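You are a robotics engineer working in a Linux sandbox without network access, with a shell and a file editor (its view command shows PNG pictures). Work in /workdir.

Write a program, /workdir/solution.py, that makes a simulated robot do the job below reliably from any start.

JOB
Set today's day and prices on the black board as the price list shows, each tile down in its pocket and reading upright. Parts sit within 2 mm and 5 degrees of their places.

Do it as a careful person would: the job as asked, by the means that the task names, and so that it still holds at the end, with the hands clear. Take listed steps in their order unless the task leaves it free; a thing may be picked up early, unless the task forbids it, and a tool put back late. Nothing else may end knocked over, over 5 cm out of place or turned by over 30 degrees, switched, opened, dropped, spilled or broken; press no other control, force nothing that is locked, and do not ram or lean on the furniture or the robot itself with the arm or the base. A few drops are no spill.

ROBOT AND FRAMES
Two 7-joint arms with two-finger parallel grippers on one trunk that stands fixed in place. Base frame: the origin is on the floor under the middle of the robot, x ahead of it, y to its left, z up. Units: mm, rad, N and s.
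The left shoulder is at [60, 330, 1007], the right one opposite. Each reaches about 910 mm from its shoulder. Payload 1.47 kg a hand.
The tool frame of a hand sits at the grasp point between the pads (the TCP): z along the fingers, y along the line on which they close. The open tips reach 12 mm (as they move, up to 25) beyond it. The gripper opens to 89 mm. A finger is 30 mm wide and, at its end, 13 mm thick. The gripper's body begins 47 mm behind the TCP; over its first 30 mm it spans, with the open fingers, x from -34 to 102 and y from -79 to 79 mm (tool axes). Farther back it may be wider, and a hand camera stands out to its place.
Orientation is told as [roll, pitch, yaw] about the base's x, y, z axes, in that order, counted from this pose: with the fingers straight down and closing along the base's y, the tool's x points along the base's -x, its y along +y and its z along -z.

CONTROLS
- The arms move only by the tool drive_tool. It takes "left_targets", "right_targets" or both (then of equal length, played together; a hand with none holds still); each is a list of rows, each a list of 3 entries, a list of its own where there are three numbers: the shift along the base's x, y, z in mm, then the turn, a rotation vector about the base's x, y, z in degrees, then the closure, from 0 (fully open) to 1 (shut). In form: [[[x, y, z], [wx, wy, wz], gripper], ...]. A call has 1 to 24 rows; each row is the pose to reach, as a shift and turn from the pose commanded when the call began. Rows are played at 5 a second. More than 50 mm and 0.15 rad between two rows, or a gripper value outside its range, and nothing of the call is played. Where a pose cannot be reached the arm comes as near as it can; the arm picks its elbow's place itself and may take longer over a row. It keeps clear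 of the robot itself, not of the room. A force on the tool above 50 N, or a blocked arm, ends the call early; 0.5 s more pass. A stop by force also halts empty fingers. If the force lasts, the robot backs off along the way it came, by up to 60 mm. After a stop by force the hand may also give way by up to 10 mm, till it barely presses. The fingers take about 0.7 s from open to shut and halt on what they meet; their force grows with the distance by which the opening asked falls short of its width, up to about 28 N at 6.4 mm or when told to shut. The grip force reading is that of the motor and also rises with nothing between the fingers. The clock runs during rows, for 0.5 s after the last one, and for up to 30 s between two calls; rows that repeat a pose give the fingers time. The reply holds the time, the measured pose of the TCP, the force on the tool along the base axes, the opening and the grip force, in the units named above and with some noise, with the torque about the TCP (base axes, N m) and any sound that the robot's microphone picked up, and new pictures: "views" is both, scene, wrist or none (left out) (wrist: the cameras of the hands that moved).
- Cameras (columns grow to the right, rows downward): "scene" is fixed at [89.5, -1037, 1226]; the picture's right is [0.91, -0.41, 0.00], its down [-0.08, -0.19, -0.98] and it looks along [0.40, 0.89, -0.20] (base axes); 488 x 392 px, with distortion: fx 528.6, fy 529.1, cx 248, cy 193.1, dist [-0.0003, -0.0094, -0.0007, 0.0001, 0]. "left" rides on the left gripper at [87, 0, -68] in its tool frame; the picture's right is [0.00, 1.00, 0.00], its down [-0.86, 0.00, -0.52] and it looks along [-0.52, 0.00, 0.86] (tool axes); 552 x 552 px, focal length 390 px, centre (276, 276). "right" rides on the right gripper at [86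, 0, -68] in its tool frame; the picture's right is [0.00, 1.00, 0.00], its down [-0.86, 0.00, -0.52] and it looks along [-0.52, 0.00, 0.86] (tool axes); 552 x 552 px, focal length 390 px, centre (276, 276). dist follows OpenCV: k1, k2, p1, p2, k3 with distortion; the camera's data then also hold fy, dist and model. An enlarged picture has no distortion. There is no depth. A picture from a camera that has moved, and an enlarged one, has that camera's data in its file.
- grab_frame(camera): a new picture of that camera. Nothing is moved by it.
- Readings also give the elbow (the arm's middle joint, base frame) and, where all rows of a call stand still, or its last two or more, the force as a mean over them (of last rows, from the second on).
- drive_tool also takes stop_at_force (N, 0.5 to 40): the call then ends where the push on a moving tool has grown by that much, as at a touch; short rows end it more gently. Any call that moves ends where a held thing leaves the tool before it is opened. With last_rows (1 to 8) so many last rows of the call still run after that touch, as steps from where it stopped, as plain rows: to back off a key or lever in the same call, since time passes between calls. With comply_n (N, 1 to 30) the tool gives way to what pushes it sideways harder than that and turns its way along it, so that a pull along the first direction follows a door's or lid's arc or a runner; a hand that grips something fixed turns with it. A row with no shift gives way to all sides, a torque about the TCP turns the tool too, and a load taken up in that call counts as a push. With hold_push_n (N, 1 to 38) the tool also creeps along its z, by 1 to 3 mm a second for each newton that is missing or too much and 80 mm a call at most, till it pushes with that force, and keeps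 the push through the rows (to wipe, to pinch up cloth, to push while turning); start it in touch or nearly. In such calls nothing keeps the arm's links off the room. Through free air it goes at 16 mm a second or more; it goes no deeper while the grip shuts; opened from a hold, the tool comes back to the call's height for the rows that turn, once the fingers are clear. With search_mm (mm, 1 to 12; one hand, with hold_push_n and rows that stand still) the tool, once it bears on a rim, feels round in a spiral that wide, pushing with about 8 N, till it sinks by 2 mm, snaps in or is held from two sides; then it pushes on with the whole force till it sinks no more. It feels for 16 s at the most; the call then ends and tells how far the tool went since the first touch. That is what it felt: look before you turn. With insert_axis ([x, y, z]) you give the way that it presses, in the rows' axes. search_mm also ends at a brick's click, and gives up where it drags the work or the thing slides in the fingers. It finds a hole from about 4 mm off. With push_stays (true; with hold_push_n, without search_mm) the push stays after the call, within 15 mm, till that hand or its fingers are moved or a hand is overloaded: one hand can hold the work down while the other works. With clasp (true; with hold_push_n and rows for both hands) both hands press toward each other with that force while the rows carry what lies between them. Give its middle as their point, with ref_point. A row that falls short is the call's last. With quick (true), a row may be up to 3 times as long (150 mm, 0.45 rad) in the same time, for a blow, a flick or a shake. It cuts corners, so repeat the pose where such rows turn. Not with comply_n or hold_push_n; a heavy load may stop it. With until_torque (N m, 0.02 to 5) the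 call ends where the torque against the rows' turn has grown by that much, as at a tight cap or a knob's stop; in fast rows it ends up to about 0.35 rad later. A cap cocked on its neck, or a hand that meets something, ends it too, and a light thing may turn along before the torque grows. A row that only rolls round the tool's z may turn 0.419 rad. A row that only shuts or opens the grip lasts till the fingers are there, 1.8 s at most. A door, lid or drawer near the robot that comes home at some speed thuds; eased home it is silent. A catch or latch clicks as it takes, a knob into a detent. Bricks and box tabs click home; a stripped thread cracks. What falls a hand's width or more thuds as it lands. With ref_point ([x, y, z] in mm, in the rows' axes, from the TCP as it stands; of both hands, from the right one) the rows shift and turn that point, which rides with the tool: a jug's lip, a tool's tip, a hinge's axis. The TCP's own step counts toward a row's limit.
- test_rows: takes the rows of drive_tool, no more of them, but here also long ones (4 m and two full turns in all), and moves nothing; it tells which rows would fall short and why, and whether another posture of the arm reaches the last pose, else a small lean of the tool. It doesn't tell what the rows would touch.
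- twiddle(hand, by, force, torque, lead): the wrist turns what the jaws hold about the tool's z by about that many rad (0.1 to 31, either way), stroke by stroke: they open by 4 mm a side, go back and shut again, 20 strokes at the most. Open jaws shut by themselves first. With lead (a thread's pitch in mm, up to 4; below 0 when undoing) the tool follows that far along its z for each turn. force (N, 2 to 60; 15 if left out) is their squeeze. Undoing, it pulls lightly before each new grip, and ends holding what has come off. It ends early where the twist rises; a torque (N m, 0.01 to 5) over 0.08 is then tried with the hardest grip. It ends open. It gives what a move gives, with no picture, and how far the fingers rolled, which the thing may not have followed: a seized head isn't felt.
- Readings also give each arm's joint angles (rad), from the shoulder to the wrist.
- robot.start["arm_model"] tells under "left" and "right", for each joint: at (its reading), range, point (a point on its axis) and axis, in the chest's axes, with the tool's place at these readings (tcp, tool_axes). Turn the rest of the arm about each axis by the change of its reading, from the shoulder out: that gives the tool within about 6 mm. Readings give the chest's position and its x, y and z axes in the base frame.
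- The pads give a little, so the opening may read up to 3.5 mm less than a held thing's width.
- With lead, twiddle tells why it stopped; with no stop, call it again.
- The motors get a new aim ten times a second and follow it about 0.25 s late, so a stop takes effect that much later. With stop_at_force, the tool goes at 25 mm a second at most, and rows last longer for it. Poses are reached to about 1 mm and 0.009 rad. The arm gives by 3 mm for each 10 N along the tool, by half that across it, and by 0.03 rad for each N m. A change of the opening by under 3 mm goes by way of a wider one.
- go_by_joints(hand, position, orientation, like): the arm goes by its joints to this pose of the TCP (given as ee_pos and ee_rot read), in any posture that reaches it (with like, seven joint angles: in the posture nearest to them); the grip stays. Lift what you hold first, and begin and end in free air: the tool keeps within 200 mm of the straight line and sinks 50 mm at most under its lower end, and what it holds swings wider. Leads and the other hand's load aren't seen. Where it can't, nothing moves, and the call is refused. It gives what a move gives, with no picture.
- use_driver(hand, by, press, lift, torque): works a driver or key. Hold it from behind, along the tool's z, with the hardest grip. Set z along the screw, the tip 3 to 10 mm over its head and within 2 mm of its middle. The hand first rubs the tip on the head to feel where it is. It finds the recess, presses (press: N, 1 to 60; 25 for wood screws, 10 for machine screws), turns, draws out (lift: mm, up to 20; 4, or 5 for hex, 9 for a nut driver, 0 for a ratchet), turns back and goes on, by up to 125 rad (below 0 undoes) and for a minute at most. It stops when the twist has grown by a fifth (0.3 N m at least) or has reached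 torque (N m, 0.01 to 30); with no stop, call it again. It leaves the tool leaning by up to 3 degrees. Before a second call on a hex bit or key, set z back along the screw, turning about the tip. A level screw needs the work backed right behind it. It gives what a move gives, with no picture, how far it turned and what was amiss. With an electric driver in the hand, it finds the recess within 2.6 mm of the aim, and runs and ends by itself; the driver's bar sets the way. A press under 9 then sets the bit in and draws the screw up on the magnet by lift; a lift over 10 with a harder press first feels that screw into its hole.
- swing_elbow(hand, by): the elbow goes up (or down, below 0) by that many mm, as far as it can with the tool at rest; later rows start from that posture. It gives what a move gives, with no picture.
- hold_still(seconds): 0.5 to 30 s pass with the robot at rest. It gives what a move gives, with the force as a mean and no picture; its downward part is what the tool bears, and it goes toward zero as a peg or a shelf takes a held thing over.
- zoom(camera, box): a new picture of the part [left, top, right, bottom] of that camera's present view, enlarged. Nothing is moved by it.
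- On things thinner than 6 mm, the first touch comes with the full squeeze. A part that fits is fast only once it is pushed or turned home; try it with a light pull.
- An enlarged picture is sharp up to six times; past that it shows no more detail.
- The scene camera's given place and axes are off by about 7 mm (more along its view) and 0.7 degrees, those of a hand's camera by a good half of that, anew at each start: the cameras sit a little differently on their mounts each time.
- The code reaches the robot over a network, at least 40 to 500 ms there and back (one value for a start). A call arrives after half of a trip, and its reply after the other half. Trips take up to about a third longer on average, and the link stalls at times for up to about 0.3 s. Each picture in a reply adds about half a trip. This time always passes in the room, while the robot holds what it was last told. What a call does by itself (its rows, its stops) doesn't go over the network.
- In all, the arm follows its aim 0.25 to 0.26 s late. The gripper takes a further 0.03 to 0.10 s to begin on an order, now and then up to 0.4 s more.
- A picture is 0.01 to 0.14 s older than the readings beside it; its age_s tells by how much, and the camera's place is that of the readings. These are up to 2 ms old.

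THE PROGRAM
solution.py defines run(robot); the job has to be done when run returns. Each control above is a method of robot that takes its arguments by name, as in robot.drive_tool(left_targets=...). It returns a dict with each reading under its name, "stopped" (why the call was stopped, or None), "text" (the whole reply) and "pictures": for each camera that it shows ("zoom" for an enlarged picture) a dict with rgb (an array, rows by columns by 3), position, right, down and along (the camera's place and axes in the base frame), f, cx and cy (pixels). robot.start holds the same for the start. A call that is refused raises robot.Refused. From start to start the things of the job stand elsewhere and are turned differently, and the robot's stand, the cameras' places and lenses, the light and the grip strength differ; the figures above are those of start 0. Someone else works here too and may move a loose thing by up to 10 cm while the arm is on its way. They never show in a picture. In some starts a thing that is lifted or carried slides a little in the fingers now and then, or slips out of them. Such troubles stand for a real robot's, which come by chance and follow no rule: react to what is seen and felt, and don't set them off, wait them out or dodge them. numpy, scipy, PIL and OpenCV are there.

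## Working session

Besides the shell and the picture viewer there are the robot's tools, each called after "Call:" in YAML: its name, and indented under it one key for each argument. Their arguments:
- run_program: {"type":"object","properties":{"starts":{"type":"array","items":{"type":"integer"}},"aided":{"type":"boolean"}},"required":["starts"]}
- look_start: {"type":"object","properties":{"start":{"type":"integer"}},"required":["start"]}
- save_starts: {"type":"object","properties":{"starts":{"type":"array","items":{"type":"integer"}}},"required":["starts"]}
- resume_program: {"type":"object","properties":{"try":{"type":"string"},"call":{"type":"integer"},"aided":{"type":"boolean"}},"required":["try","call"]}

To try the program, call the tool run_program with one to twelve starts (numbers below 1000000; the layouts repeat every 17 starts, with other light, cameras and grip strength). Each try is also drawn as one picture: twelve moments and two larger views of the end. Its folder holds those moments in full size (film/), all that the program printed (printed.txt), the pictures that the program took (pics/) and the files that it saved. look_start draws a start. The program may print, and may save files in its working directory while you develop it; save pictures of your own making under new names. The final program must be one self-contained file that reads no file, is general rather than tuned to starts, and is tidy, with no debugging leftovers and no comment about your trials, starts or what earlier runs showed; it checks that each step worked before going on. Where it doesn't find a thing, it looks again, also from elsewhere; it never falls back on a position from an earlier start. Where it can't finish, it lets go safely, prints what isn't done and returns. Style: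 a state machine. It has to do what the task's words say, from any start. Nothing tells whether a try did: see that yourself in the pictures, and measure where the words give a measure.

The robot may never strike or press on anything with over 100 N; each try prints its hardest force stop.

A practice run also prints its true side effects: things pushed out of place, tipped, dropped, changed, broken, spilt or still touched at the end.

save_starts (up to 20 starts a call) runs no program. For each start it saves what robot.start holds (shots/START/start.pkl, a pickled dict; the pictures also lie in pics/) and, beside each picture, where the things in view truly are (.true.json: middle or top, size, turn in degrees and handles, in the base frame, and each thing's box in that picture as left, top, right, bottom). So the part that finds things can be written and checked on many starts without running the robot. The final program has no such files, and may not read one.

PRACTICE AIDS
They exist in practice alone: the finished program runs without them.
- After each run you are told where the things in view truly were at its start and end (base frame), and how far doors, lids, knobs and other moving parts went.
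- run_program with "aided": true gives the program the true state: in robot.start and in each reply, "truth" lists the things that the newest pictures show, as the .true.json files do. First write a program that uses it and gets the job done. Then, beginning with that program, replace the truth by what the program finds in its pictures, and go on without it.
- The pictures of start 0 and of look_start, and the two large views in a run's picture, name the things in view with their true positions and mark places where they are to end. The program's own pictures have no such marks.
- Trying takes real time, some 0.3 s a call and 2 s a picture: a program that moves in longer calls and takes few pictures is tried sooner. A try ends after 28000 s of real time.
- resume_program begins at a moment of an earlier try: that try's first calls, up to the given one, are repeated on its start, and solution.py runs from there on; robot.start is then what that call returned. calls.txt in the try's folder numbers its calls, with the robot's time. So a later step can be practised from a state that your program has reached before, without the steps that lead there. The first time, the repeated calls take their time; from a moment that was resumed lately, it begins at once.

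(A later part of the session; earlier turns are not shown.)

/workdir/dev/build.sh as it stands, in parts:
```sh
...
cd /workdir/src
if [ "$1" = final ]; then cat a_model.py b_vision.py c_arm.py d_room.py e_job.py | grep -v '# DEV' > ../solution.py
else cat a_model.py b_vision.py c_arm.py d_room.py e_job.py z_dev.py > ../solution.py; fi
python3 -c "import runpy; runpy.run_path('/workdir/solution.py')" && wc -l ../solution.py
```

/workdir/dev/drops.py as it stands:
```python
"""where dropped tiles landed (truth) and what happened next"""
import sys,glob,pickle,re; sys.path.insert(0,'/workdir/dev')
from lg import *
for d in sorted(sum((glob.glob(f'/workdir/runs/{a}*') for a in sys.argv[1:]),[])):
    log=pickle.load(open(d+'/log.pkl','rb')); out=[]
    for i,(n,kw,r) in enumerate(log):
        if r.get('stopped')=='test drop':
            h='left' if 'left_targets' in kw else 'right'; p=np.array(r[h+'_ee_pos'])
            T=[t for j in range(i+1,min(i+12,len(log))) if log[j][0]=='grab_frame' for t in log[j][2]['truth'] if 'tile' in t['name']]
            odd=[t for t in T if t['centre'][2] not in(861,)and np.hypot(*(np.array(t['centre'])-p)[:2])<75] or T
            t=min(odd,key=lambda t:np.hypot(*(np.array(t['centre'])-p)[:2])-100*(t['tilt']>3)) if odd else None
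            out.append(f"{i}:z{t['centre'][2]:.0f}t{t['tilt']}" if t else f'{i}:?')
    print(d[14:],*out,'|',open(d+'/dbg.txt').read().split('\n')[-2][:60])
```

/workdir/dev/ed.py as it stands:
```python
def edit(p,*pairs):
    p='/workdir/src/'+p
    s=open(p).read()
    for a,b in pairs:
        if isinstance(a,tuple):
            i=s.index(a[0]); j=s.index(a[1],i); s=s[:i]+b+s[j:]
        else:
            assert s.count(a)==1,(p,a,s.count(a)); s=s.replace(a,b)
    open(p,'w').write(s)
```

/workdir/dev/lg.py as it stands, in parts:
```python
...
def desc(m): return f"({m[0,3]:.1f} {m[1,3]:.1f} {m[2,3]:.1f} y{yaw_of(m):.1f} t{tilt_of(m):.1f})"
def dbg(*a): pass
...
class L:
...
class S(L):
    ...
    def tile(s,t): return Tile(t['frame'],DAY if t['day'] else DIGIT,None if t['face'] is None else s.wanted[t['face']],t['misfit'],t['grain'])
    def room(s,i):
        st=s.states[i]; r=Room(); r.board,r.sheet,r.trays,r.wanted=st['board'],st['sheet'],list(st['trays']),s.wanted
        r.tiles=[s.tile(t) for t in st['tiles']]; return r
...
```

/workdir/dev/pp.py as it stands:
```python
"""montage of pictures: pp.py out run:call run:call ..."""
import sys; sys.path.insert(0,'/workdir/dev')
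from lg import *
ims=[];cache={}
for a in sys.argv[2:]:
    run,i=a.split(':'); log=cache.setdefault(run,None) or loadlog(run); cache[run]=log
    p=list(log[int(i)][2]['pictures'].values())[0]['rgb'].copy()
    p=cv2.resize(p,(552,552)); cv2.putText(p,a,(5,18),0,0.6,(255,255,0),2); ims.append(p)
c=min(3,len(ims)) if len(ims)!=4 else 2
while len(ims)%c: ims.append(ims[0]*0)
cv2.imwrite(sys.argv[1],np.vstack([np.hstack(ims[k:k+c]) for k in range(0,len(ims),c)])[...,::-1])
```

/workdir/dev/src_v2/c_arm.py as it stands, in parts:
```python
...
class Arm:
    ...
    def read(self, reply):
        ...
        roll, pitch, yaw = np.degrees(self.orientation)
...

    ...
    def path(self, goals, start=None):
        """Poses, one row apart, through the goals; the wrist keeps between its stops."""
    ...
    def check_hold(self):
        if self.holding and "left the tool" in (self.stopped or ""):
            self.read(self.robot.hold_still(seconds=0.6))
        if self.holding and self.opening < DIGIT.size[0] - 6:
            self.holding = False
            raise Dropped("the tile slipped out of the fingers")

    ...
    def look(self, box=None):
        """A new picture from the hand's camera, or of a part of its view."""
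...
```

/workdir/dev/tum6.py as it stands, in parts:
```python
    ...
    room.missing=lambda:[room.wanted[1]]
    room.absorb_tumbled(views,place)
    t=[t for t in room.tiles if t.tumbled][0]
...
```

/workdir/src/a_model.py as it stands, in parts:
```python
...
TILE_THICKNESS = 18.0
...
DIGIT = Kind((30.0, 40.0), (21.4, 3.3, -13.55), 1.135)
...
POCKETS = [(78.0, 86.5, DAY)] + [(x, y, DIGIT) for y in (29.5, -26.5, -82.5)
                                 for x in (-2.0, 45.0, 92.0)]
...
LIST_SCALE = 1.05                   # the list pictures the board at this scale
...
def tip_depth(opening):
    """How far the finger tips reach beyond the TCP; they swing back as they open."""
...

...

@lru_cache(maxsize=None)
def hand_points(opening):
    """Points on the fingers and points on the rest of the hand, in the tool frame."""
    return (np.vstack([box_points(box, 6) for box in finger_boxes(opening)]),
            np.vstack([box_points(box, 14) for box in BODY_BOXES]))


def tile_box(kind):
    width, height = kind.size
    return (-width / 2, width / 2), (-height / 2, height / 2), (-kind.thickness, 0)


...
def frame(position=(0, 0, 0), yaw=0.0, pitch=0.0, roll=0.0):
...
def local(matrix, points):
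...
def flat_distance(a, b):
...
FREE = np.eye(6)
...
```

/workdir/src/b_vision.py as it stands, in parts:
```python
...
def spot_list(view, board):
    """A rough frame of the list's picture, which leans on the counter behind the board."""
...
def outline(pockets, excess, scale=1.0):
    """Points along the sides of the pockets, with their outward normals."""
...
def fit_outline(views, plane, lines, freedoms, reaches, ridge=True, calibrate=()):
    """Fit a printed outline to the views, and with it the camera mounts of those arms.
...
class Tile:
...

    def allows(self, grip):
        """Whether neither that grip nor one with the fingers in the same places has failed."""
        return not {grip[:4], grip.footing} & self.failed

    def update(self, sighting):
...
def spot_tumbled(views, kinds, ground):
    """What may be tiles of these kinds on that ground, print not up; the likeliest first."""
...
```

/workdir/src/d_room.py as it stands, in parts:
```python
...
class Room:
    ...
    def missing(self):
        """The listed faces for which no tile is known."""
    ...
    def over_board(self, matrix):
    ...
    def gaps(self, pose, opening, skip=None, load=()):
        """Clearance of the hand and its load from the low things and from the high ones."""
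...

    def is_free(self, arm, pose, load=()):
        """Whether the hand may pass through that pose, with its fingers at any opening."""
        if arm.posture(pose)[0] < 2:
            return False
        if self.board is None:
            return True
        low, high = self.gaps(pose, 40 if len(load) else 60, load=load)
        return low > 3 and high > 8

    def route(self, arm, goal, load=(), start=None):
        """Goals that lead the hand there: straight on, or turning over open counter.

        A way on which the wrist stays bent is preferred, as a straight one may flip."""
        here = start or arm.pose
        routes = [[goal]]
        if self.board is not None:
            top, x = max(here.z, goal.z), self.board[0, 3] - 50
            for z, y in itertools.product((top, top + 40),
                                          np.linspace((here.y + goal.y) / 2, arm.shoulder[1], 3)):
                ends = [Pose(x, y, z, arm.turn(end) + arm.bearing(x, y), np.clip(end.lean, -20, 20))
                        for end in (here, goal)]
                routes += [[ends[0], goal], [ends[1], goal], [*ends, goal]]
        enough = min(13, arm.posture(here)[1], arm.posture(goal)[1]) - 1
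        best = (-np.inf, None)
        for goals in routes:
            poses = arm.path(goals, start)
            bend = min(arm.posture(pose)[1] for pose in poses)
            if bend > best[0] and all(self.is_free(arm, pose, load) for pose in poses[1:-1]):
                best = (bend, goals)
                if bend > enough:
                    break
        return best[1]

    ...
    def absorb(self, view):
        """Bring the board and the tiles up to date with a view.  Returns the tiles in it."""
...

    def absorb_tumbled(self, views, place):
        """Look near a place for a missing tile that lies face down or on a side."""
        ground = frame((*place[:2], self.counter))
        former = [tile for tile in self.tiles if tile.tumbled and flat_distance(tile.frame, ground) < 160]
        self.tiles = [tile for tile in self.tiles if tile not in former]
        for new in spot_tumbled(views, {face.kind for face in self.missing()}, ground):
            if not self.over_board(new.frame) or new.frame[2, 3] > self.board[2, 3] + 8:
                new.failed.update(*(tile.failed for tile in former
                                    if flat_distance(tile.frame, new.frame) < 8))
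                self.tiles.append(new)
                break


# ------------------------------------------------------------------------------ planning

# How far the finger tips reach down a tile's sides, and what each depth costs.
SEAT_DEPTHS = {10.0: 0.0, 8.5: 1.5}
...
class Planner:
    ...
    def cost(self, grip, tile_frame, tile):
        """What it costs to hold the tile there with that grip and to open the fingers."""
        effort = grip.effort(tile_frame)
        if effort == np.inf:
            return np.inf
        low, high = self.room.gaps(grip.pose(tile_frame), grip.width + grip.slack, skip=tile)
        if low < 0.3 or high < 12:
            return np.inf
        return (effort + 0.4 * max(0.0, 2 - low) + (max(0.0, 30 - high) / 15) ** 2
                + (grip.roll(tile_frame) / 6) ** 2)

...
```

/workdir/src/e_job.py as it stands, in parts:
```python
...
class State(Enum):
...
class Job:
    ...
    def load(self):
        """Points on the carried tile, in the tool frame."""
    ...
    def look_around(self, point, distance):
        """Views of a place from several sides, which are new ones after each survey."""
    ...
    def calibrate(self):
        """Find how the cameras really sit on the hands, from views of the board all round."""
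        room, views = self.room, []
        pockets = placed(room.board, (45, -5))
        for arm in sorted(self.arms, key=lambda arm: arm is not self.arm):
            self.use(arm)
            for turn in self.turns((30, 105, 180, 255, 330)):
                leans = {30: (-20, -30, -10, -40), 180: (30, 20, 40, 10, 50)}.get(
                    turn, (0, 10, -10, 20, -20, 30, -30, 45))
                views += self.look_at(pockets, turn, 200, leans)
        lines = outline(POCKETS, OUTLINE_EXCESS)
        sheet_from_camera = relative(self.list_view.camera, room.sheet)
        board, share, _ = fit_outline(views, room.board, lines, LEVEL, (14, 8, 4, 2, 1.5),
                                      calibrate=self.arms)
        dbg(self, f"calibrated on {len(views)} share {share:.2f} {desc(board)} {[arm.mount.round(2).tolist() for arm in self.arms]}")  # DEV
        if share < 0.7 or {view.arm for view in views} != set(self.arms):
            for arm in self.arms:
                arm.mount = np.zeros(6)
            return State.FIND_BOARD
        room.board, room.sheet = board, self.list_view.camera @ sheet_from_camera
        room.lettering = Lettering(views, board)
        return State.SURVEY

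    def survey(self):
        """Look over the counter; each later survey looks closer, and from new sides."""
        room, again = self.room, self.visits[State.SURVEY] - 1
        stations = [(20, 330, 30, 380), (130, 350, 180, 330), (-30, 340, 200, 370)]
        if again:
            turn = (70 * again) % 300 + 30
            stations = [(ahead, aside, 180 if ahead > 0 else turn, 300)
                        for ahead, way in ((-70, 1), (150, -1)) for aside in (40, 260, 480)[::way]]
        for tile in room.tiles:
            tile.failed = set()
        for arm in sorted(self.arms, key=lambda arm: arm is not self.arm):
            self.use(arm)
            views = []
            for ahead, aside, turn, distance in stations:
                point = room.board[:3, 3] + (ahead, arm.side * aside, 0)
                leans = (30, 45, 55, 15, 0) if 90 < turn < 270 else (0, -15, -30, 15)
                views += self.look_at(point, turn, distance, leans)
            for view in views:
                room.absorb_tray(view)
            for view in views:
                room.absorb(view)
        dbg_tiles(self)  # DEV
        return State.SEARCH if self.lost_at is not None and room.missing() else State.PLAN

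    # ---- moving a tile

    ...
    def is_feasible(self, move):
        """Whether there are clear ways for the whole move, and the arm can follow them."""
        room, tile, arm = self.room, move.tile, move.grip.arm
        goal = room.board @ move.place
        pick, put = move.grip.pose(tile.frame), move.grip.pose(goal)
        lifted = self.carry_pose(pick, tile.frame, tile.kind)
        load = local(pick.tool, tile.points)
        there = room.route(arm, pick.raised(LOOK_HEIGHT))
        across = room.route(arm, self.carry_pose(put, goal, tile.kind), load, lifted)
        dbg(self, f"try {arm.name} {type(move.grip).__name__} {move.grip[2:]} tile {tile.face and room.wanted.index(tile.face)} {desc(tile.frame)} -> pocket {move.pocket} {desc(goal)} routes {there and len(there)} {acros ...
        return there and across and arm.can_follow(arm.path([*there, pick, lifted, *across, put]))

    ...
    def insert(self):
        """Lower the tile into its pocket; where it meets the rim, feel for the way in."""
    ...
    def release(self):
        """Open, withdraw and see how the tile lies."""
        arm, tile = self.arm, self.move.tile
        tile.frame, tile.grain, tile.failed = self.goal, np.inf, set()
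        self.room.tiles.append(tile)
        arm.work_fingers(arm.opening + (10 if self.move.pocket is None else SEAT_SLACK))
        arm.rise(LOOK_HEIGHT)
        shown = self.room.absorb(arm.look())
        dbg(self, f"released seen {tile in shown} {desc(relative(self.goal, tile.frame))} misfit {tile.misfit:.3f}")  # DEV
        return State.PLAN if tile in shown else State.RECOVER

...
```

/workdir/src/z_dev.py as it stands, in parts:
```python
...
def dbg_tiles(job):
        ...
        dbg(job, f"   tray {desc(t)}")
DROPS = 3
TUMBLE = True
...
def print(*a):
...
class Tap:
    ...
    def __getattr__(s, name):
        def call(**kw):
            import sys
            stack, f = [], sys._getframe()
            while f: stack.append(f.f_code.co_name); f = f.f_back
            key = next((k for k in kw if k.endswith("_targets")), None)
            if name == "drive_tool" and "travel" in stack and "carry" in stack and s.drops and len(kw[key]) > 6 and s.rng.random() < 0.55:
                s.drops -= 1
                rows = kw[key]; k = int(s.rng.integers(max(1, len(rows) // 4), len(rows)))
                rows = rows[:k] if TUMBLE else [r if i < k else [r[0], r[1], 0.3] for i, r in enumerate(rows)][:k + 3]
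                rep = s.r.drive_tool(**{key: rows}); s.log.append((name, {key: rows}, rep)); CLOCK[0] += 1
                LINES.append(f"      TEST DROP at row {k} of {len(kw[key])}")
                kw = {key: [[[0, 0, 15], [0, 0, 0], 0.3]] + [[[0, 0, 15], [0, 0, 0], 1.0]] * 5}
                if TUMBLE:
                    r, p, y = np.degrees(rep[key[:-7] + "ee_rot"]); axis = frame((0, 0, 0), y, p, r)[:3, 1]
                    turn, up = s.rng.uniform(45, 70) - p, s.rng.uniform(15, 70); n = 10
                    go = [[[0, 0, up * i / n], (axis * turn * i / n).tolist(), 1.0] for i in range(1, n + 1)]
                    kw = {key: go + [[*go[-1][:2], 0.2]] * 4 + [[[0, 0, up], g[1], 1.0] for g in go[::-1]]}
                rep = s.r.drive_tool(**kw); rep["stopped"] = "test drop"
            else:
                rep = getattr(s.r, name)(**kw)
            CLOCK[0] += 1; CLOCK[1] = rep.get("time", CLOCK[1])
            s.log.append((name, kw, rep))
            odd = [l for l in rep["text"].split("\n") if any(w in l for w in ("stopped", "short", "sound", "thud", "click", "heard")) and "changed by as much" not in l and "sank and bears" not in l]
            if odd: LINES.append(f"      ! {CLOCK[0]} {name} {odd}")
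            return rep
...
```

```bash
cd /workdir; python3 dev/drops.py 016; for r in 37 38 39 40; do echo == $r; grep -nE 'TUMBLED|TEST|try .*None|^[A-Z]|set down|  ! |touch [0-9-]|released seen False' runs/016_start$r/dbg.txt | cut -c1-210 | head -70; done
```

```text
016_start37 58:z853t0 76:z868t0 105:z853t0 | Not done: digit 2 of price 2
016_start38 81:z859t90 158:z849t0 184:z868t180 | The day and all prices are set.
016_start39 58:z867t15 60:z867t15 73:z868t0 | The day and all prices are set.
016_start40 65:z868t0 79:z874t90 95:z868t0 | The day and all prices are set.
== 37
60:      TEST DROP at row 9 of 14
61:      ! 58 drive_tool ['heard: thud, thud']
62:CARRY: the tile slipped out of the fingers
86:      TEST DROP at row 15 of 19
87:CARRY: the tile slipped out of the fingers
123:      TEST DROP at row 10 of 13
124:CARRY: the tile slipped out of the fingers
505:Giving up: SURVEY was tried too often.
507:Not done: digit 2 of price 2
== 38
70:      TEST DROP at row 18 of 24
71:CARRY: the tile slipped out of the fingers
87:[90 t238 cpu53]    tile None TUMBLED (18.0, 40.0) (719.4 302.2 872.7 y-177.4 t0.0) misfit 1.000 grain inf
93:[91 t263 cpu62] try left Grip (0, 5, 13.0, 12.0) tile None (719.4 302.2 872.7 y-177.4 t0.0) -> pocket None (664.5 -8.4 888.9 y156.2 t0.0) routes 1 1
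98:[100 t285 cpu62] set down underside -1.2
100:[103 t288 cpu63] released seen False (-0.0 -0.0 0.0 y-0.0 t0.0) misfit 1.000
116:[114 t317 cpu81]    tile None TUMBLED (18.0, 40.0) (663.5 -8.7 888.7 y156.3 t0.0) misfit 1.000 grain inf
120:[114 t317 cpu86] try right EdgeGrip (180, -35.0, 26, 12.0) tile None (663.5 -8.7 888.7 y156.3 t0.0) -> pocket None (714.1 -48.2 867.9 y96.2 t90.0) routes 2 None
121:[114 t317 cpu91] try right EdgeGrip (180, -30.0, 26, 12.0) tile None (663.5 -8.7 888.7 y156.3 t0.0) -> pocket None (714.1 -48.2 867.9 y96.2 t90.0) routes 2 None
122:[114 t317 cpu96] try right EdgeGrip (180, -25.0, 26, 12.0) tile None (663.5 -8.7 888.7 y156.3 t0.0) -> pocket None (714.1 -48.2 867.9 y96.2 t90.0) routes 2 None
123:[114 t317 cpu99] try right EdgeGrip (0, 55.0, 26, 12.0) tile None (663.5 -8.7 888.7 y156.3 t0.0) -> pocket None (673.1 -52.2 867.9 y111.2 t90.0) routes 2 None
124:[114 t317 cpu102] try right EdgeGrip (0, 60.0, 26, 12.0) tile None (663.5 -8.7 888.7 y156.3 t0.0) -> pocket None (673.1 -52.2 867.9 y111.2 t90.0) routes 2 None
125:[114 t317 cpu113] try right Grip (90, 5, 13.0, 12.0) tile None (663.5 -8.7 888.7 y156.3 t0.0) -> pocket None (664.5 -8.4 888.9 y156.2 t0.0) routes 1 None
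126:[114 t317 cpu122] try right Grip (270, -5, 13.0, 12.0) tile None (663.5 -8.7 888.7 y156.3 t0.0) -> pocket None (664.5 -8.4 888.9 y156.2 t0.0) routes 1 None
127:[114 t317 cpu130] try right Grip (0, 5, 13.0, 12.0) tile None (663.5 -8.7 888.7 y156.3 t0.0) -> pocket None (667.7 -38.2 888.9 y156.2 t0.0) routes 1 None
128:[115 t352 cpu138] try left Grip (0, 5, 13.0, 12.0) tile None (663.5 -8.7 888.7 y156.3 t0.0) -> pocket None (664.5 -8.4 888.9 y156.2 t0.0) routes 1 None
129:[116 t364 cpu150] try right Grip (0, 10, 13.0, 12.0) tile None (663.5 -8.7 888.7 y156.3 t0.0) -> pocket None (664.5 -8.4 888.9 y156.2 t0.0) routes 1 None
130:[116 t364 cpu160] try right Grip (90, 10, 13.0, 12.0) tile None (663.5 -8.7 888.7 y156.3 t0.0) -> pocket None (664.5 -8.4 888.9 y156.2 t0.0) routes 1 None
131:[117 t387 cpu172] try left Grip (0, 10, 13.0, 12.0) tile None (663.5 -8.7 888.7 y156.3 t0.0) -> pocket None (664.5 -8.4 888.9 y156.2 t0.0) routes 1 None
132:[118 t401 cpu184] try right Grip (180, -5, 13.0, 12.0) tile None (663.5 -8.7 888.7 y156.3 t0.0) -> pocket None (667.7 -38.2 888.9 y156.2 t0.0) routes 1 None
133:[118 t401 cpu194] try right Grip (0, 15, 13.0, 12.0) tile None (663.5 -8.7 888.7 y156.3 t0.0) -> pocket None (664.5 -8.4 888.9 y156.2 t0.0) routes 1 None
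134:[118 t401 cpu203] try right Grip (180, -10, 13.0, 12.0) tile None (663.5 -8.7 888.7 y156.3 t0.0) -> pocket None (664.5 -8.4 888.9 y156.2 t0.0) routes 1 None
135:[118 t401 cpu213] try right Grip (270, -10, 13.0, 12.0) tile None (663.5 -8.7 888.7 y156.3 t0.0) -> pocket None (664.5 -8.4 888.9 y156.2 t0.0) routes 1 None
136:[118 t401 cpu226] try right Grip (90, 15, 13.0, 12.0) tile None (663.5 -8.7 888.7 y156.3 t0.0) -> pocket None (664.5 -8.4 888.9 y156.2 t0.0) routes 1 None
137:[119 t432 cpu237] try left Grip (0, 15, 13.0, 12.0) tile None (663.5 -8.7 888.7 y156.3 t0.0) -> pocket None (664.5 -8.4 888.9 y156.2 t0.0) routes 1 None
138:[120 t445 cpu248] try right Grip (0, 20, 13.0, 12.0) tile None (663.5 -8.7 888.7 y156.3 t0.0) -> pocket None (664.5 -8.4 888.9 y156.2 t0.0) routes 1 None
139:[120 t445 cpu257] try right Grip (90, 20, 13.0, 12.0) tile None (663.5 -8.7 888.7 y156.3 t0.0) -> pocket None (664.5 -8.4 888.9 y156.2 t0.0) routes 1 None
140:[121 t465 cpu267] try left Grip (0, 20, 13.0, 12.0) tile None (663.5 -8.7 888.7 y156.3 t0.0) -> pocket None (664.5 -8.4 888.9 y156.2 t0.0) routes 1 None
141:[122 t476 cpu277] try right Grip (180, -15, 13.0, 12.0) tile None (663.5 -8.7 888.7 y156.3 t0.0) -> pocket None (664.5 -8.4 888.9 y156.2 t0.0) routes 1 None
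142:[122 t476 cpu287] try right Grip (270, -15, 13.0, 12.0) tile None (663.5 -8.7 888.7 y156.3 t0.0) -> pocket None (664.5 -8.4 888.9 y156.2 t0.0) routes 1 None
143:[122 t476 cpu294] try right Grip (0, 25, 13.0, 12.0) tile None (663.5 -8.7 888.7 y156.3 t0.0) -> pocket None (664.5 -8.4 888.9 y156.2 t0.0) routes 1 None
144:[122 t476 cpu301] try right Grip (90, 25, 13.0, 12.0) tile None (663.5 -8.7 888.7 y156.3 t0.0) -> pocket None (664.5 -8.4 888.9 y156.2 t0.0) routes 1 None
145:[123 t507 cpu309] try left Grip (0, 25, 13.0, 12.0) tile None (663.5 -8.7 888.7 y156.3 t0.0) -> pocket None (664.5 -8.4 888.9 y156.2 t0.0) routes 1 None
146:[124 t516 cpu316] try right Grip (0, 30, 13.0, 12.0) tile None (663.5 -8.7 888.7 y156.3 t0.0) -> pocket None (664.5 -8.4 888.9 y156.2 t0.0) routes 1 None
147:[124 t516 cpu323] try right Grip (180, -20, 13.0, 12.0) tile None (663.5 -8.7 888.7 y156.3 t0.0) -> pocket None (664.5 -8.4 888.9 y156.2 t0.0) routes 1 None
148:[124 t516 cpu329] try right Grip (270, -20, 13.0, 12.0) tile None (663.5 -8.7 888.7 y156.3 t0.0) -> pocket None (664.5 -8.4 888.9 y156.2 t0.0) routes 1 None
149:[124 t516 cpu337] try right Grip (90, 30, 13.0, 12.0) tile None (663.5 -8.7 888.7 y156.3 t0.0) -> pocket None (664.5 -8.4 888.9 y156.2 t0.0) routes 1 None
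150:[125 t546 cpu345] try left Grip (0, 30, 13.0, 12.0) tile None (663.5 -8.7 888.7 y156.3 t0.0) -> pocket None (664.5 -8.4 888.9 y156.2 t0.0) routes 1 None
151:[126 t558 cpu355] try right Grip (0, 35, 13.0, 12.0) tile None (663.5 -8.7 888.7 y156.3 t0.0) -> pocket None (664.5 -8.4 888.9 y156.2 t0.0) routes 1 None
152:[126 t558 cpu364] try right Grip (90, 35, 13.0, 12.0) tile None (663.5 -8.7 888.7 y156.3 t0.0) -> pocket None (664.5 -8.4 888.9 y156.2 t0.0) routes 1 None
153:[126 t558 cpu370] try right Grip (0, 0, 13.0, 12.0) tile None (663.5 -8.7 888.7 y156.3 t0.0) -> pocket None (667.7 -38.2 888.9 y156.2 t0.0) routes 1 None
154:[126 t558 cpu376] try right Grip (180, 0, 13.0, 12.0) tile None (663.5 -8.7 888.7 y156.3 t0.0) -> pocket None (667.7 -38.2 888.9 y156.2 t0.0) routes 1 None
155:[126 t558 cpu384] try right Grip (90, 0, 13.0, 12.0) tile None (663.5 -8.7 888.7 y156.3 t0.0) -> pocket None (667.7 -38.2 888.9 y156.2 t0.0) routes 1 None
156:[126 t558 cpu391] try right Grip (270, 0, 13.0, 12.0) tile None (663.5 -8.7 888.7 y156.3 t0.0) -> pocket None (667.7 -38.2 888.9 y156.2 t0.0) routes 1 None
157:[126 t558 cpu398] try right Grip (0, 40, 13.0, 12.0) tile None (663.5 -8.7 888.7 y156.3 t0.0) -> pocket None (664.5 -8.4 888.9 y156.2 t0.0) routes 1 None
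158:[126 t558 cpu406] try right Grip (90, 40, 13.0, 12.0) tile None (663.5 -8.7 888.7 y156.3 t0.0) -> pocket None (664.5 -8.4 888.9 y156.2 t0.0) routes 1 None
159:[127 t589 cpu414] try left Grip (0, 35, 13.0, 12.0) tile None (663.5 -8.7 888.7 y156.3 t0.0) -> pocket None (712.5 -33.3 888.9 y156.2 t0.0) routes 1 1
164:[135 t608 cpu414] set down underside -0.1
166:[138 t611 cpu415] released seen False (-0.0 -0.0 0.0 y-0.0 t0.0) misfit 1.000
191:      TEST DROP at row 9 of 15
192:      ! 158 drive_tool ['heard: thud']
193:CARRY: the tile slipped out of the fingers
231:      TEST DROP at row 6 of 8
232:CARRY: the tile slipped out of the fingers
249:[195 t763 cpu449]    tile None TUMBLED (30.0, 40.0) (634.4 116.9 876.1 y94.6 t0.0) misfit 1.000 grain inf
253:[195 t763 cpu451] try left EdgeGrip (180, -35.0, 15.0, 12.0) tile None (634.4 116.9 876.1 y94.6 t0.0) -> pocket None (658.8 -15.4 873.9 y51.2 t90.0) routes 2 1
258:[204 t802 cpu452] set down underside 0.9
260:[207 t804 cpu453] released seen False (0.0 -0.0 -0.0 y-0.0 t0.0) misfit 1.000
276:[218 t832 cpu465]    tile None TUMBLED (18.0, 40.0) (662.4 -8.4 888.6 y50.2 t0.0) misfit 1.000 grain inf
280:[218 t832 cpu469] try right Grip (90, 20, 8.5, 12.0) tile None (662.4 -8.4 888.6 y50.2 t0.0) -> pocket None (757.2 -28.5 888.9 y111.2 t0.0) routes 1 2
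283:GRASP: the tile slipped out of the fingers
299:[232 t877 cpu485]    tile None TUMBLED (18.0, 40.0) (660.1 -6.7 888.5 y50.1 t0.0) misfit 1.000 grain inf
303:[232 t877 cpu491] try right Grip (90, 20, 8.5, 12.0) tile None (660.1 -6.7 888.5 y50.1 t0.0) -> pocket None (757.2 -28.5 888.9 y111.2 t0.0) routes 1 2
306:GRASP: the tile slipped out of the fingers
322:[247 t931 cpu509]    tile None TUMBLED (18.0, 40.0) (659.0 -5.8 888.6 y49.2 t0.0) misfit 1.000 grain inf
326:[247 t931 cpu515] try right Grip (90, 20, 8.5, 12.0) tile None (659.0 -5.8 888.6 y49.2 t0.0) -> pocket None (757.2 -28.5 888.9 y111.2 t0.0) routes 1 2
329:GRASP: the tile slipped out of the fingers
344:[262 t989 cpu534]    tile None TUMBLED (18.0, 40.0) (657.3 -5.5 888.6 y46.4 t0.0) misfit 1.000 grain inf
354:The fingers met something on their way down.
355:[268 t1023 cpu538] touch 20.0 above
== 39
48:      TEST DROP at row 3 of 11
49:      ! 58 drive_tool ['right hand out of reach, approached as far as the arm can: row 9 (row 9: the arm is stretched; short by 7.0 mm and 0.122 rad)']
50:CARRY: the right hand did not get to [663. -79. 915. -93.   0.]
53:      TEST DROP at row 5 of 13
54:CARRY: the tile slipped out of the fingers
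74:[65 t177 cpu57] try right Grip (270, 5, 13.0, 12.0) tile 2 (658.7 -131.7 876.3 y-35.9 t16.3) -> pocket None (649.3 37.0 877.2 y-62.7 t0.0) routes 1 1
79:      TEST DROP at row 2 of 7
80:CARRY: the tile slipped out of the fingers
174:[156 t428 cpu104] try right Grip (270, 10, 13.0, 12.0) tile None (702.6 -32.5 877.2 y-92.4 t0.0) -> pocket None (560.8 71.2 877.2 y-77.7 t0.0) routes 1 1
233:[205 t566 cpu133] try left Grip (315, 30, 8.5, 12.0) tile 4 (794.6 240.0 858.2 y169.6 t0.0) -> pocket None (604.4 39.1 877.2 y162.3 t0.0) routes 1 1
239:[214 t589 cpu134] set down underside -0.0
260:The day and all prices are set.
== 40
54:      TEST DROP at row 8 of 13
55:CARRY: the tile slipped out of the fingers
80:      TEST DROP at row 6 of 8
81:CARRY: the tile slipped out of the fingers
97:[88 t253 cpu56]    tile None TUMBLED (18.0, 40.0) (595.6 163.6 888.2 y-80.1 t0.0) misfit 1.000 grain inf
101:[88 t253 cpu60] try left EdgeGrip (180, -25.0, 26, 12.0) tile None (595.6 163.6 888.2 y-80.1 t0.0) -> pocket None (511.7 225.5 868.3 y-80.6 t90.0) routes 1 2
105:      TEST DROP at row 10 of 15
106:CARRY: the tile slipped out of the fingers
228:[209 t628 cpu124] try right Grip (122, 45, 13.0, 12.0) tile 4 (916.5 -208.4 858.3 y77.1 t0.0) -> pocket None (514.1 210.7 877.3 y159.4 t0.0) routes 1 2
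234:[219 t657 cpu125] set down underside -0.3
255:The day and all prices are set.
```

```bash
cd /workdir; sed -n '344,$p' runs/016_start38/dbg.txt | grep -E 'TUMBLED|TEST|try .*None|^[A-Z]|set down|  ! |touch [0-9-]|released seen False|SURVEY' | cut -c1-210 | head -60; sed -n 165,186p runs/016_start38/dbg.txt | cut -c1-150
```

```text
[262 t989 cpu534]    tile None TUMBLED (18.0, 40.0) (657.3 -5.5 888.6 y46.4 t0.0) misfit 1.000 grain inf
The fingers met something on their way down.
[268 t1023 cpu538] touch 20.0 above
[284 t1073 cpu557] try right Grip (180, 5, 13.0, 12.0) tile None (657.3 -5.5 888.6 y46.4 t0.0) -> pocket None (667.7 -38.2 888.9 y81.2 t0.0) routes 1 2
[292 t1092 cpu558] set down underside -0.5
[295 t1095 cpu559] released seen False (0.0 -0.0 0.0 y0.0 t0.0) misfit 1.000
[305 t1118 cpu580]    tile None TUMBLED (18.0, 40.0) (724.8 -20.2 888.6 y143.3 t0.0) misfit 1.000 grain inf
[306 t1141 cpu583] try right EdgeGrip (0, 65.0, 26, 12.0) tile None (724.8 -20.2 888.6 y143.3 t0.0) -> pocket None (673.1 -52.2 867.9 y111.2 t90.0) routes 2 None
[306 t1141 cpu587] try right EdgeGrip (0, 60.0, 26, 12.0) tile None (724.8 -20.2 888.6 y143.3 t0.0) -> pocket None (673.1 -52.2 867.9 y111.2 t90.0) routes 2 None
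[306 t1141 cpu590] try right EdgeGrip (0, 55.0, 26, 12.0) tile None (724.8 -20.2 888.6 y143.3 t0.0) -> pocket None (673.1 -52.2 867.9 y111.2 t90.0) routes 2 None
[306 t1141 cpu594] try right EdgeGrip (180, -35.0, 26, 12.0) tile None (724.8 -20.2 888.6 y143.3 t0.0) -> pocket None (714.1 -48.2 867.9 y96.2 t90.0) routes 2 None
[306 t1141 cpu597] try right EdgeGrip (180, -30.0, 26, 12.0) tile None (724.8 -20.2 888.6 y143.3 t0.0) -> pocket None (714.1 -48.2 867.9 y96.2 t90.0) routes 2 None
[306 t1141 cpu600] try right EdgeGrip (180, -25.0, 26, 12.0) tile None (724.8 -20.2 888.6 y143.3 t0.0) -> pocket None (714.1 -48.2 867.9 y96.2 t90.0) routes 2 None
[307 t1164 cpu602] try left EdgeGrip (180, -30.0, 26, 12.0) tile None (724.8 -20.2 888.6 y143.3 t0.0) -> pocket None (655.1 -20.1 867.9 y51.2 t90.0) routes 1 3
The fingers met something on their way down.
[310 t1172 cpu602] touch 24.9 above
[322 t1201 cpu620]    tile None TUMBLED (18.0, 40.0) (665.7 -36.6 888.9 y82.6 t0.0) misfit 1.000 grain inf
[323 t1223 cpu623] try left EdgeGrip (180, -35.0, 26, 12.0) tile None (665.7 -36.6 888.9 y82.6 t0.0) -> pocket None (655.1 -20.1 867.9 y51.2 t90.0) routes 1 2
[331 t1244 cpu623] set down underside 0.3
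[334 t1247 cpu624] released seen False (0.0 -0.0 -0.0 y-0.0 t0.0) misfit 1.000
[344 t1274 cpu644]    tile None TUMBLED (18.0, 40.0) (724.6 -20.2 889.0 y143.5 t0.0) misfit 1.000 grain inf
[360 t1334 cpu652] try right EdgeGrip (0, 65.0, 26, 12.0) tile None (724.6 -20.2 889.0 y143.5 t0.0) -> pocket None (673.1 -52.2 867.9 y111.2 t90.0) routes 1 None
[360 t1334 cpu655] try right EdgeGrip (0, 60.0, 26, 12.0) tile None (724.6 -20.2 889.0 y143.5 t0.0) -> pocket None (673.1 -52.2 867.9 y111.2 t90.0) routes 1 None
[360 t1334 cpu658] try right EdgeGrip (0, 55.0, 26, 12.0) tile None (724.6 -20.2 889.0 y143.5 t0.0) -> pocket None (673.1 -52.2 867.9 y111.2 t90.0) routes 1 None
[360 t1334 cpu660] try right EdgeGrip (180, -35.0, 26, 12.0) tile None (724.6 -20.2 889.0 y143.5 t0.0) -> pocket None (714.1 -48.2 867.9 y96.2 t90.0) routes 1 None
[360 t1334 cpu663] try right EdgeGrip (180, -30.0, 26, 12.0) tile None (724.6 -20.2 889.0 y143.5 t0.0) -> pocket None (714.1 -48.2 867.9 y96.2 t90.0) routes 1 None
[360 t1334 cpu666] try right EdgeGrip (180, -25.0, 26, 12.0) tile None (724.6 -20.2 889.0 y143.5 t0.0) -> pocket None (714.1 -48.2 867.9 y96.2 t90.0) routes 1 None
[361 t1351 cpu668] try left EdgeGrip (180, -30.0, 26, 12.0) tile None (724.6 -20.2 889.0 y143.5 t0.0) -> pocket None (655.1 -20.1 867.9 y51.2 t90.0) routes 1 3
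[370 t1376 cpu669] set down underside 1.9
[373 t1379 cpu670] released seen False (0.0 -0.0 -0.0 y-0.0 t0.0) misfit 1.000
[421 t1500 cpu690] try right Grip (270, 15, 13.0, 12.0) tile 4 (777.1 -269.3 861.9 y-119.8 t0.0) -> pocket None (664.5 -8.4 876.9 y6.2 t0.0) routes 1 1
[430 t1523 cpu691] set down underside -0.3
[447 t1562 cpu698] try left Grip (180, 40, 13.0, 12.0) tile 4 (854.7 411.4 857.9 y-39.1 t0.0) -> pocket None (667.7 -38.2 876.9 y21.2 t0.0) routes 1 2
[457 t1590 cpu700] set down underside 1.6
[473 t1625 cpu706] try right Grip (270, 45, 13.0, 12.0) tile 2 (912.3 -329.2 857.9 y-104.6 t0.0) -> pocket None (664.5 -8.4 876.9 y6.2 t0.0) routes 1 2
[483 t1651 cpu707] set down underside -0.0
The day and all prices are set.
[135 t608 cpu414] RELEASE
[138 t611 cpu415] released seen False (-0.0 -0.0 0.0 y-0.0 t0.0) misfit 1.000
[138 t611 cpu415] RECOVER
[139 t613 cpu415] SEARCH
[149 t639 cpu418]    tile 5  (530.6 -183.3 857.9 y-75.6 t0.0) misfit 0.004 grain 0.97
[149 t639 cpu418]    tile None  (617.6 -248.2 861.9 y-79.0 t0.0) misfit 0.498 grain 0.99
[149 t639 cpu418]    tile 2  (665.6 -348.8 861.9 y88.5 t0.0) misfit 0.007 grain 0.95
[149 t639 cpu418]    tile None  (687.5 -291.7 861.9 y-79.7 t0.0) misfit 0.166 grain 0.98
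[149 t639 cpu418]    tile 3  (642.8 -179.5 861.9 y68.2 t0.0) misfit 0.007 grain 0.71
[149 t639 cpu418]    tile 4  (774.3 -268.0 861.9 y-120.9 t0.0) misfit 0.013 grain 0.94
[149 t639 cpu418]    tile 2  (912.3 -329.2 857.9 y-104.6 t0.0) misfit 0.010 grain 0.96
[149 t639 cpu418]    tile 3  (542.7 393.1 857.9 y2.6 t0.0) misfit 0.010 grain 0.93
[149 t639 cpu418]    tile None  (614.7 300.7 861.9 y-5.9 t0.0) misfit 0.205 grain 0.50
[149 t639 cpu418]    tile None  (765.5 332.6 861.9 y-75.0 t0.0) misfit 0.362 grain 0.72
[149 t639 cpu418]    tile 4  (854.7 411.4 857.9 y-39.1 t0.0) misfit 0.011 grain 0.93
[149 t639 cpu418]    tile 6  (682.9 156.6 869.9 y96.3 t0.0) misfit 0.004 grain 0.39
[149 t639 cpu418]    tile 0  (572.5 131.4 869.9 y96.4 t0.0) misfit 0.009 grain 0.37
[149 t639 cpu418]    tile 1  (701.8 -29.9 876.6 y158.5 t6.6) misfit 0.040 grain 0.58
[149 t639 cpu418]    tray (692.2 373.5 851.9 y90.0 t0.0)
[149 t639 cpu418]    tray (691.2 -247.2 851.9 y90.0 t0.0)
[149 t639 cpu418] PLAN
[149 t639 cpu423] try right Grip (90, 10, 10.0, 12.0) tile 2 (665.6 -348.8 861.9 y88.5 t0.0) -> pocket 2 (632.7 103.9 869.9 y96.2 t0.0) routes 1 1
```

```bash
cd /workdir; cat > dev/hist.py <<'E'
"""history of the true tile places: prints each change"""
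import sys,glob,pickle
import numpy as np
d=glob.glob(f'/workdir/runs/{sys.argv[1]}*')[0]; log=pickle.load(open(d+'/log.pkl','rb')); seen=[]
lo,hi=(int(a) for a in sys.argv[2:4]) if sys.argv[2:] else (0,9999)
for i,(n,kw,r) in enumerate(log):
    if n!='grab_frame': continue
    for t in r.get('truth',[]):
        if 'tile' not in t['name']: continue
        c=np.array(t['centre'])
        if not any(s[0]==t['name'] and np.linalg.norm(s[1]-c)<2.5 and abs(s[2]-t['tilt'])<4 for s in seen):
            seen.append((t['name'],c,t['tilt']))
            if lo<=i<=hi and i>45: print(i,t['name'][7:-5] if 'number' in t['name'] else t['name'],c.astype(int).tolist(),'yaw',t['yaw'],'tilt',t['tilt'],t['foot_top_z'])
E
python3 dev/hist.py 016_start38 80 380; python3 dev/pp.py /tmp/a.png 016_start38:133 016_start38:138 016_start38:141 016_start38:207 016_start38:210 016_start38:299
```

```text
84 one [721, 302, 859] yaw -123.0 tilt 90 [844.0, 874.0]
98 one [664, -12, 901] yaw -113.0 tilt 90 [885.0, 916.0]
103 one [665, -9, 874] yaw 155.0 tilt 90 [859.0, 889.0]
134 one [714, -34, 897] yaw 171.0 tilt 90 [882.0, 912.0]
138 one [714, -35, 874] yaw 155.0 tilt 90 [859.0, 889.0]
161 four [697, -96, 849] yaw 96.0 tilt 0 [840.0, 858.0]
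171 five [632, 150, 893] yaw 96.0 tilt 0 [883.0, 902.0]
176 five [628, 151, 861] yaw 96.0 tilt 0 [852.0, 870.0]
188 one [718, -17, 874] yaw 141.0 tilt 90 [859.0, 889.0]
188 four [636, 117, 868] yaw -86.0 tilt 180 [859.0, 877.0]
203 five [667, -4, 933] yaw 149.0 tilt 90 [917.0, 948.0]
203 four [664, -10, 898] yaw 7.0 tilt 89 [882.0, 913.0]
207 five [691, 17, 868] yaw 45.0 tilt 0 [859.0, 877.0]
207 four [664, -8, 874] yaw 50.0 tilt 90 [859.0, 889.0]
241 four [661, -6, 874] yaw 40.0 tilt 90 [859.0, 889.0]
279 one [722, -20, 874] yaw 137.0 tilt 90 [859.0, 889.0]
279 five [628, 153, 895] yaw 96.0 tilt 0 [885.0, 904.0]
291 four [668, -36, 898] yaw 150.0 tilt 90 [883.0, 913.0]
295 one [727, -20, 874] yaw 142.0 tilt 90 [859.0, 889.0]
295 four [668, -36, 874] yaw 81.0 tilt 90 [859.0, 889.0]
330 four [664, -8, 891] yaw 52.0 tilt 0 [882.0, 900.0]
334 four [664, -9, 868] yaw 51.0 tilt 0 [859.0, 877.0]
355 four [633, 104, 892] yaw 96.0 tilt 0 [883.0, 901.0]
359 four [634, 104, 861] yaw 96.0 tilt 0 [852.0, 870.0]
369 one [664, -8, 890] yaw 52.0 tilt 0 [881.0, 899.0]
373 one [664, -9, 868] yaw 52.0 tilt 0 [859.0, 877.0]Traceback (most recent call last):
  File "/workdir/dev/pp.py", line 7, in <module>
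    p=list(log[int(i)][2]['pictures'].values())[0]['rgb'].copy()
      ~~~~~~~~~~~~~~~~~~~~~~~~~~~~~~~~~~~~~~~~~^^^
IndexError: list index out of range
```

```bash
cd /workdir/dev; python3 - <<'E'
from ed import edit
edit('a_model.py',
('''def tile_box(kind):''','''@lru_cache(maxsize=None)
def pad_points(opening):
    """Points on the inner faces of the pads, in the tool frame."""
    tip = tip_depth(opening)
    return np.array(list(itertools.product(np.linspace(-15, 15, 6), (-opening / 2, opening / 2),
                                           np.linspace(tip - 42, tip, 8))))


def tile_box(kind):'''))
edit('b_vision.py',
('''    def allows(self, grip):''','''    def overlaps(self, other):
        """Whether the two would have to share some space."""
        low, high = np.transpose(tile_box(self.kind))
        points = local(self.frame, other.points)
        return bool(((points > low + 3) & (points < high - 3)).all(1).any())

    def allows(self, grip):'''))
edit('c_arm.py',('self.opening < DIGIT.size[0] - 6','self.opening < TILE_THICKNESS - 6'))
edit('d_room.py',
('def is_free(self, arm, pose, load=()):','def is_free(self, arm, pose, skip=None, load=()):'),
('self.gaps(pose, 40 if len(load) else 60, load=load)','self.gaps(pose, 40 if len(load) else 60, skip, load)'),
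('def route(self, arm, goal, load=(), start=None):','def route(self, arm, goal, load=(), start=None, skip=None):'),
('self.is_free(arm, pose, load) for','self.is_free(arm, pose, skip, load) for'),
('''grip.width + grip.slack, skip=tile)
''','''grip.width + grip.slack, tile,
                                   pad_points(grip.width))
'''),
(('    def absorb_tumbled','\n\n# ------------------------------------------------------------------------------ planning'),'''    def absorb_tumbled(self, views, kinds, place):
        """Look near a place for missing tiles of these kinds that lie face down or on a side."""
        ground = frame((*place[:2], self.counter))
        former = [tile for tile in self.tiles
                  if tile.tumbled and flat_distance(tile.frame, ground) < 160]
        self.tiles = [tile for tile in self.tiles if tile not in former]
        for new in spot_tumbled(views, kinds, ground):
            twins = [tile for tile in self.tiles if new.overlaps(tile)]
            is_pocket = self.over_board(new.frame) and new.frame[2, 3] < self.board[2, 3] + 8
            if is_pocket or any(tile.tumbled for tile in twins):
                continue
            # Seen from a slant, the print on a tile's side passes for a tile that lies face up.
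            faces = [*self.missing(), *(tile.face for tile in twins if tile.face)]
            if any(new.kind in face.kind.tumbled for face in faces):
                new.failed.update(*(tile.failed for tile in former
                                    if flat_distance(tile.frame, new.frame) < 8))
                self.tiles = [tile for tile in self.tiles if tile not in twins] + [new]
'''),
)
edit('e_job.py',
('load, lifted)','load, lifted, tile)'),
(('''        room, views = self.room, []
        for view in self.look_around(self.lost_at''','''        dbg_tiles(self)  # DEV
        return State.PLAN

    def verify'''),'''        room, missing = self.room, self.room.missing()
        views = list(self.look_around(self.lost_at, 240))
        for view in views:
            room.absorb(view)
        if len(views) > 1:
            room.absorb_tumbled(views, {face.kind for face in missing | room.missing()}, self.lost_at)
'''),
('''        shown = self.room.absorb(arm.look())
''','''        shown = [] if tile.tumbled else self.room.absorb(arm.look())
'''),
)
edit('z_dev.py',('s.rng.uniform(45, 70) - p, s.rng.uniform(15, 70)','s.rng.uniform(50, 75) - p, s.rng.uniform(5, 35)'),
('and len(kw[key]) > 6 and s.rng.random() < 0.55','and len(kw[key]) > 6 and s.rng.random() < 0.4 and not next(f for f in frames if f.f_code.co_name == "carry").f_locals["move"].tile.tumbled'),
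('''            stack, f = [], sys._getframe()
            while f: stack.append(f.f_code.co_name); f = f.f_back''','''            frames, f = [], sys._getframe()
            while f: frames.append(f); f = f.f_back
            stack = [f.f_code.co_name for f in frames]'''),
('DROPS = 3','DROPS = 4'))
E
./build.sh; sed -i 's/room.absorb_tumbled(views,place)/room.absorb_tumbled(views,[DIGIT],place)/' tum5.py tum6.py; python3 tum6.py
```

```text
1924 ../solution.py
015_start22 (18.0, 40.0) (664.0 -248.0 873.7 y-153.0 t0.0) Grip right (-10, 0, 13.0, 12.0) [ 664. -248.  885. -163.    0.] [ 561.   71.  900. -133.    0.] [189. 189.] [101.  61.] [66. 67.] low 0.0 [ 5.5 64.5] [ 18.8 181.2] 10.0s
015_start22 (18.0, 40.0) (561.4 71.1 889.2 y-122.6 t0.0) EdgeGrip left (180, -25.0, 26, 12.0) [552.  56. 891.  57. -25.] [569.  56. 886.  57.  65.] [86. 86.] [146.  58.] [83. 95.] low 0.0 [  5.4 184.5] [ 3.7 94.7] 0.7s
015_start29 (30.0, 40.0) (616.4 300.9 861.4 y154.0 t0.0) Grip left (10, 5, 13.0, 12.0) [615. 301. 873. 164.   5.] [542. 156. 889. 145.   5.] [167. 165.] [177.  46.] [215.  46.] low 0.0 [  0.7 112.4] [  7.  190.4] 12.7s
015_start29 (30.0, 40.0) (543.3 155.9 876.8 y135.4 t0.0) EdgeGrip left (180, -25.0, 15.0, 12.0) [535. 164. 890. -45. -25.] [588. 134. 886. -90.  65.] [335. 291.] [299.  18.] [ 34. 116.] low 0.0 [  4.4 198.8] [  2.7 124.4] 0.5s
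015_start29 (30.0, 40.0) (560.7 -81.4 856.6 y98.2 t0.0) Grip left (-10, 0, 13.0, 12.0) [561. -81. 867.  88.   0.] [633. 157. 888. 110.   0.] [128. 127.] [67. 64.] [111.  60.] low 0.0 [  5.5 156.4] [  7.  108.1] 13.3s
015_start29 (30.0, 40.0) (633.3 156.5 876.8 y120.4 t0.0) EdgeGrip left (180, -35.0, 15.0, 12.0) [626. 169. 890. -60. -35.] [549. 134. 888. -75.  55.] [316. 307.] [220.  20.] [ 35. 115.] low 0.0 [  4.3 119.7] [  3.9 156.3] 0.3s
015_start33 (18.0, 30.0) (545.1 -152.9 878.9 y-80.8 t0.0) Grip right (280, 0, 13.0, 12.0) [ 545. -153.  891. -161.    0.] [ 525.  127.  910. -136.    0.] [179. 180.] [190.  53.] [53. 70.] low 0.0 [  5.6 170.6] [ 27.1 213.9] 15.1s
015_start33 (18.0, 30.0) (524.9 127.5 898.7 y-55.8 t0.0) EdgeGrip right (0, 65.0, 26, 12.0) [538. 109. 897. -56.  65.] [517. 112. 891. -56. -25.] [262. 260.] [69. 78.] [51. 76.] low 0.0 [  8.3 119.7] [  3.8 214.1] 0.7s
015_start35 (18.0, 30.0) (591.5 -342.4 883.9 y175.7 t0.0) Grip right (100, 0, 13.0, 12.0) [ 592. -342.  896.  -84.    0.] [589.  44. 911. -55.   0.] [277. 270.] [174.  55.] [58. 70.] low 0.0 [  5.6 187.2] [ 27.1 210.1] 10.8s
015_start35 (18.0, 30.0) (588.9 43.8 899.2 y-154.6 t0.0) EdgeGrip left (180, -35.0, 26, 12.0) [570.  35. 902.  25. -35.] [604.  93. 889.  55.  55.] [55. 79.] [193.  32.] [54. 96.] low 0.0 [ 14.7 224.5] [  3.5 132.1] 0.8s
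```

```bash
cd /workdir/dev; python3 - <<'E'
from ed import edit
edit('b_vision.py',
('''        points = local(self.frame, other.points)
''','''        points = local(self.frame, [*other.points, other.points.mean(0)])
'''))
E
./build.sh; python3 tum6.py | cut -c1-130; cat > relist.py <<'E'
"""refit the list outline in logged runs with the present trace"""
import sys; sys.path.insert(0,'/workdir/dev')
from lg import *
import re
for d in sorted(glob.glob('/workdir/runs/01[34]*')):
    s=L(d); txt=open(d+'/dbg.txt').read()
    z=[i for i,(n,kw,r) in enumerate(s.log) if n=='zoom'][-1]
    b=[t for t in s.log[0][2]['truth'] if 'board' in t['name']][0]
    board=frame((*b['centre'][:2],859),b['yaw'])
    v=s.view(z-1); lines=outline(POCKETS,0.8,LIST_SCALE)
    sheet,share,count=fit_outline([v],spot_list(v,board),lines,FREE,(8,5,2.5),ridge=False)
    c=s.view(z); s2,sh2,c2=fit_outline([c],sheet,lines,FREE,(2.5,1.5),ridge=False)
    print(d[14:],desc(sheet),f'{share:.2f}',count,f'{sh2:.2f}','|',re.findall(r'list (.*)',txt)[-1],flush=True)
E
python3 relist.py
```

```text
1924 ../solution.py
015_start22 (18.0, 40.0) (664.0 -248.0 873.7 y-153.0 t0.0) Grip right (0, 0, 13.0, 12.0) [ 664. -248.  885. -153.    0.] [ 561.   
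015_start22 (18.0, 40.0) (561.4 71.1 889.2 y-122.6 t0.0) EdgeGrip left (180, -25.0, 26, 12.0) [552.  56. 891.  57. -25.] [569.  56
015_start29 (30.0, 40.0) (616.4 300.9 861.4 y154.0 t0.0) EdgeGrip left (180, -25.0, 15.0, 12.0) [606. 306. 875. -26. -25.] [588. 1
015_start29 (30.0, 40.0) (560.7 -81.4 856.6 y98.2 t0.0) EdgeGrip right (180, -25.0, 15.0, 12.0) [559. -70. 870. -82. -25.] [639. 1
015_start33 (18.0, 30.0) (545.1 -152.9 878.9 y-80.8 t0.0) EdgeGrip right (0, 60.0, 26, 12.0) [ 549. -176.  878.  -81.   60.] [516.
015_start35 (18.0, 30.0) (591.5 -342.4 883.9 y175.7 t0.0) Grip right (90, 0, 13.0, 12.0) [ 592. -342.  895.  -94.    0.] [589.  44
015_start35 (18.0, 30.0) (588.9 43.8 899.2 y-154.6 t0.0) EdgeGrip left (180, -35.0, 26, 12.0) [570.  35. 902.  25. -35.] [604.  93
013_start14 (858.7 -7.3 959.8 y-89.5 t60.1) 1.00 200 1.00 | (858.8 -7.3 959.8 y-89.5 t60.1) 1.00 200
013_start17 (852.0 95.8 960.2 y-89.7 t60.0) 1.00 200 1.00 | (852.0 95.8 960.2 y-89.7 t60.0) 0.99 199
013_start18 (912.1 -50.3 961.7 y-90.3 t60.1) 1.00 200 1.00 | (912.1 -50.3 961.7 y-90.3 t60.1) 1.00 200
013_start19 (847.2 -8.2 965.4 y-89.7 t60.2) 1.00 200 1.00 | (847.2 -8.2 965.4 y-89.7 t60.2) 1.00 200
013_start2 (851.0 -17.9 962.3 y-90.6 t59.9) 1.00 200 1.00 | (851.1 -17.9 962.3 y-90.6 t59.9) 1.00 200
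013_start20 (852.4 62.8 961.1 y-89.3 t59.9) 1.00 200 1.00 | (852.4 62.8 961.1 y-89.3 t59.9) 1.00 200
014_start21 (895.4 41.5 963.9 y-89.8 t60.2) 0.96 192 0.99 | (895.4 41.5 963.9 y-89.8 t60.2) 0.96 193
014_start22 (859.0 -12.5 965.1 y-90.4 t60.0) 1.00 200 1.00 | (859.0 -12.5 965.0 y-90.4 t60.0) 1.00 200
014_start23 (854.9 92.1 961.0 y-89.6 t60.0) 1.00 200 1.00 | (854.9 92.1 961.0 y-89.6 t60.1) 1.00 200
014_start24 (843.0 -14.0 966.1 y-89.9 t60.4) 1.00 200 1.00 | (843.0 -14.0 966.1 y-89.9 t60.4) 1.00 200
014_start25 (851.7 37.1 962.2 y-90.2 t59.9) 1.00 200 1.00 | (851.7 37.1 962.2 y-90.2 t59.9) 1.00 200
014_start26 (856.7 190.1 961.8 y-90.0 t60.1) 0.98 197 0.98 | (856.7 190.1 961.8 y-90.0 t60.1) 0.99 198
014_start27 (902.1 42.7 966.9 y-89.7 t60.1) 1.00 200 1.00 | (902.1 42.7 966.9 y-89.7 t60.1) 1.00 200
014_start28 (909.7 18.2 964.9 y-90.5 t60.3) 1.00 200 1.00 | (909.7 18.2 964.9 y-90.5 t60.3) 1.00 200
014_start29 (850.4 27.6 960.0 y-90.6 t59.8) 1.00 200 1.00 | (850.4 27.6 960.0 y-90.6 t59.8) 1.00 200
014_start30 (851.1 141.6 966.6 y-90.3 t60.0) 1.00 200 1.00 | (851.1 141.6 966.6 y-90.3 t60.0) 1.00 200
014_start31 (852.6 -9.6 961.6 y-89.9 t60.1) 0.97 195 1.00 | (852.6 -9.6 961.6 y-89.9 t60.1) 0.97 195
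014_start32 (907.5 63.9 967.8 y-89.8 t60.3) 0.99 198 1.00 | (907.4 63.9 967.8 y-89.8 t60.3) 1.00 200
```

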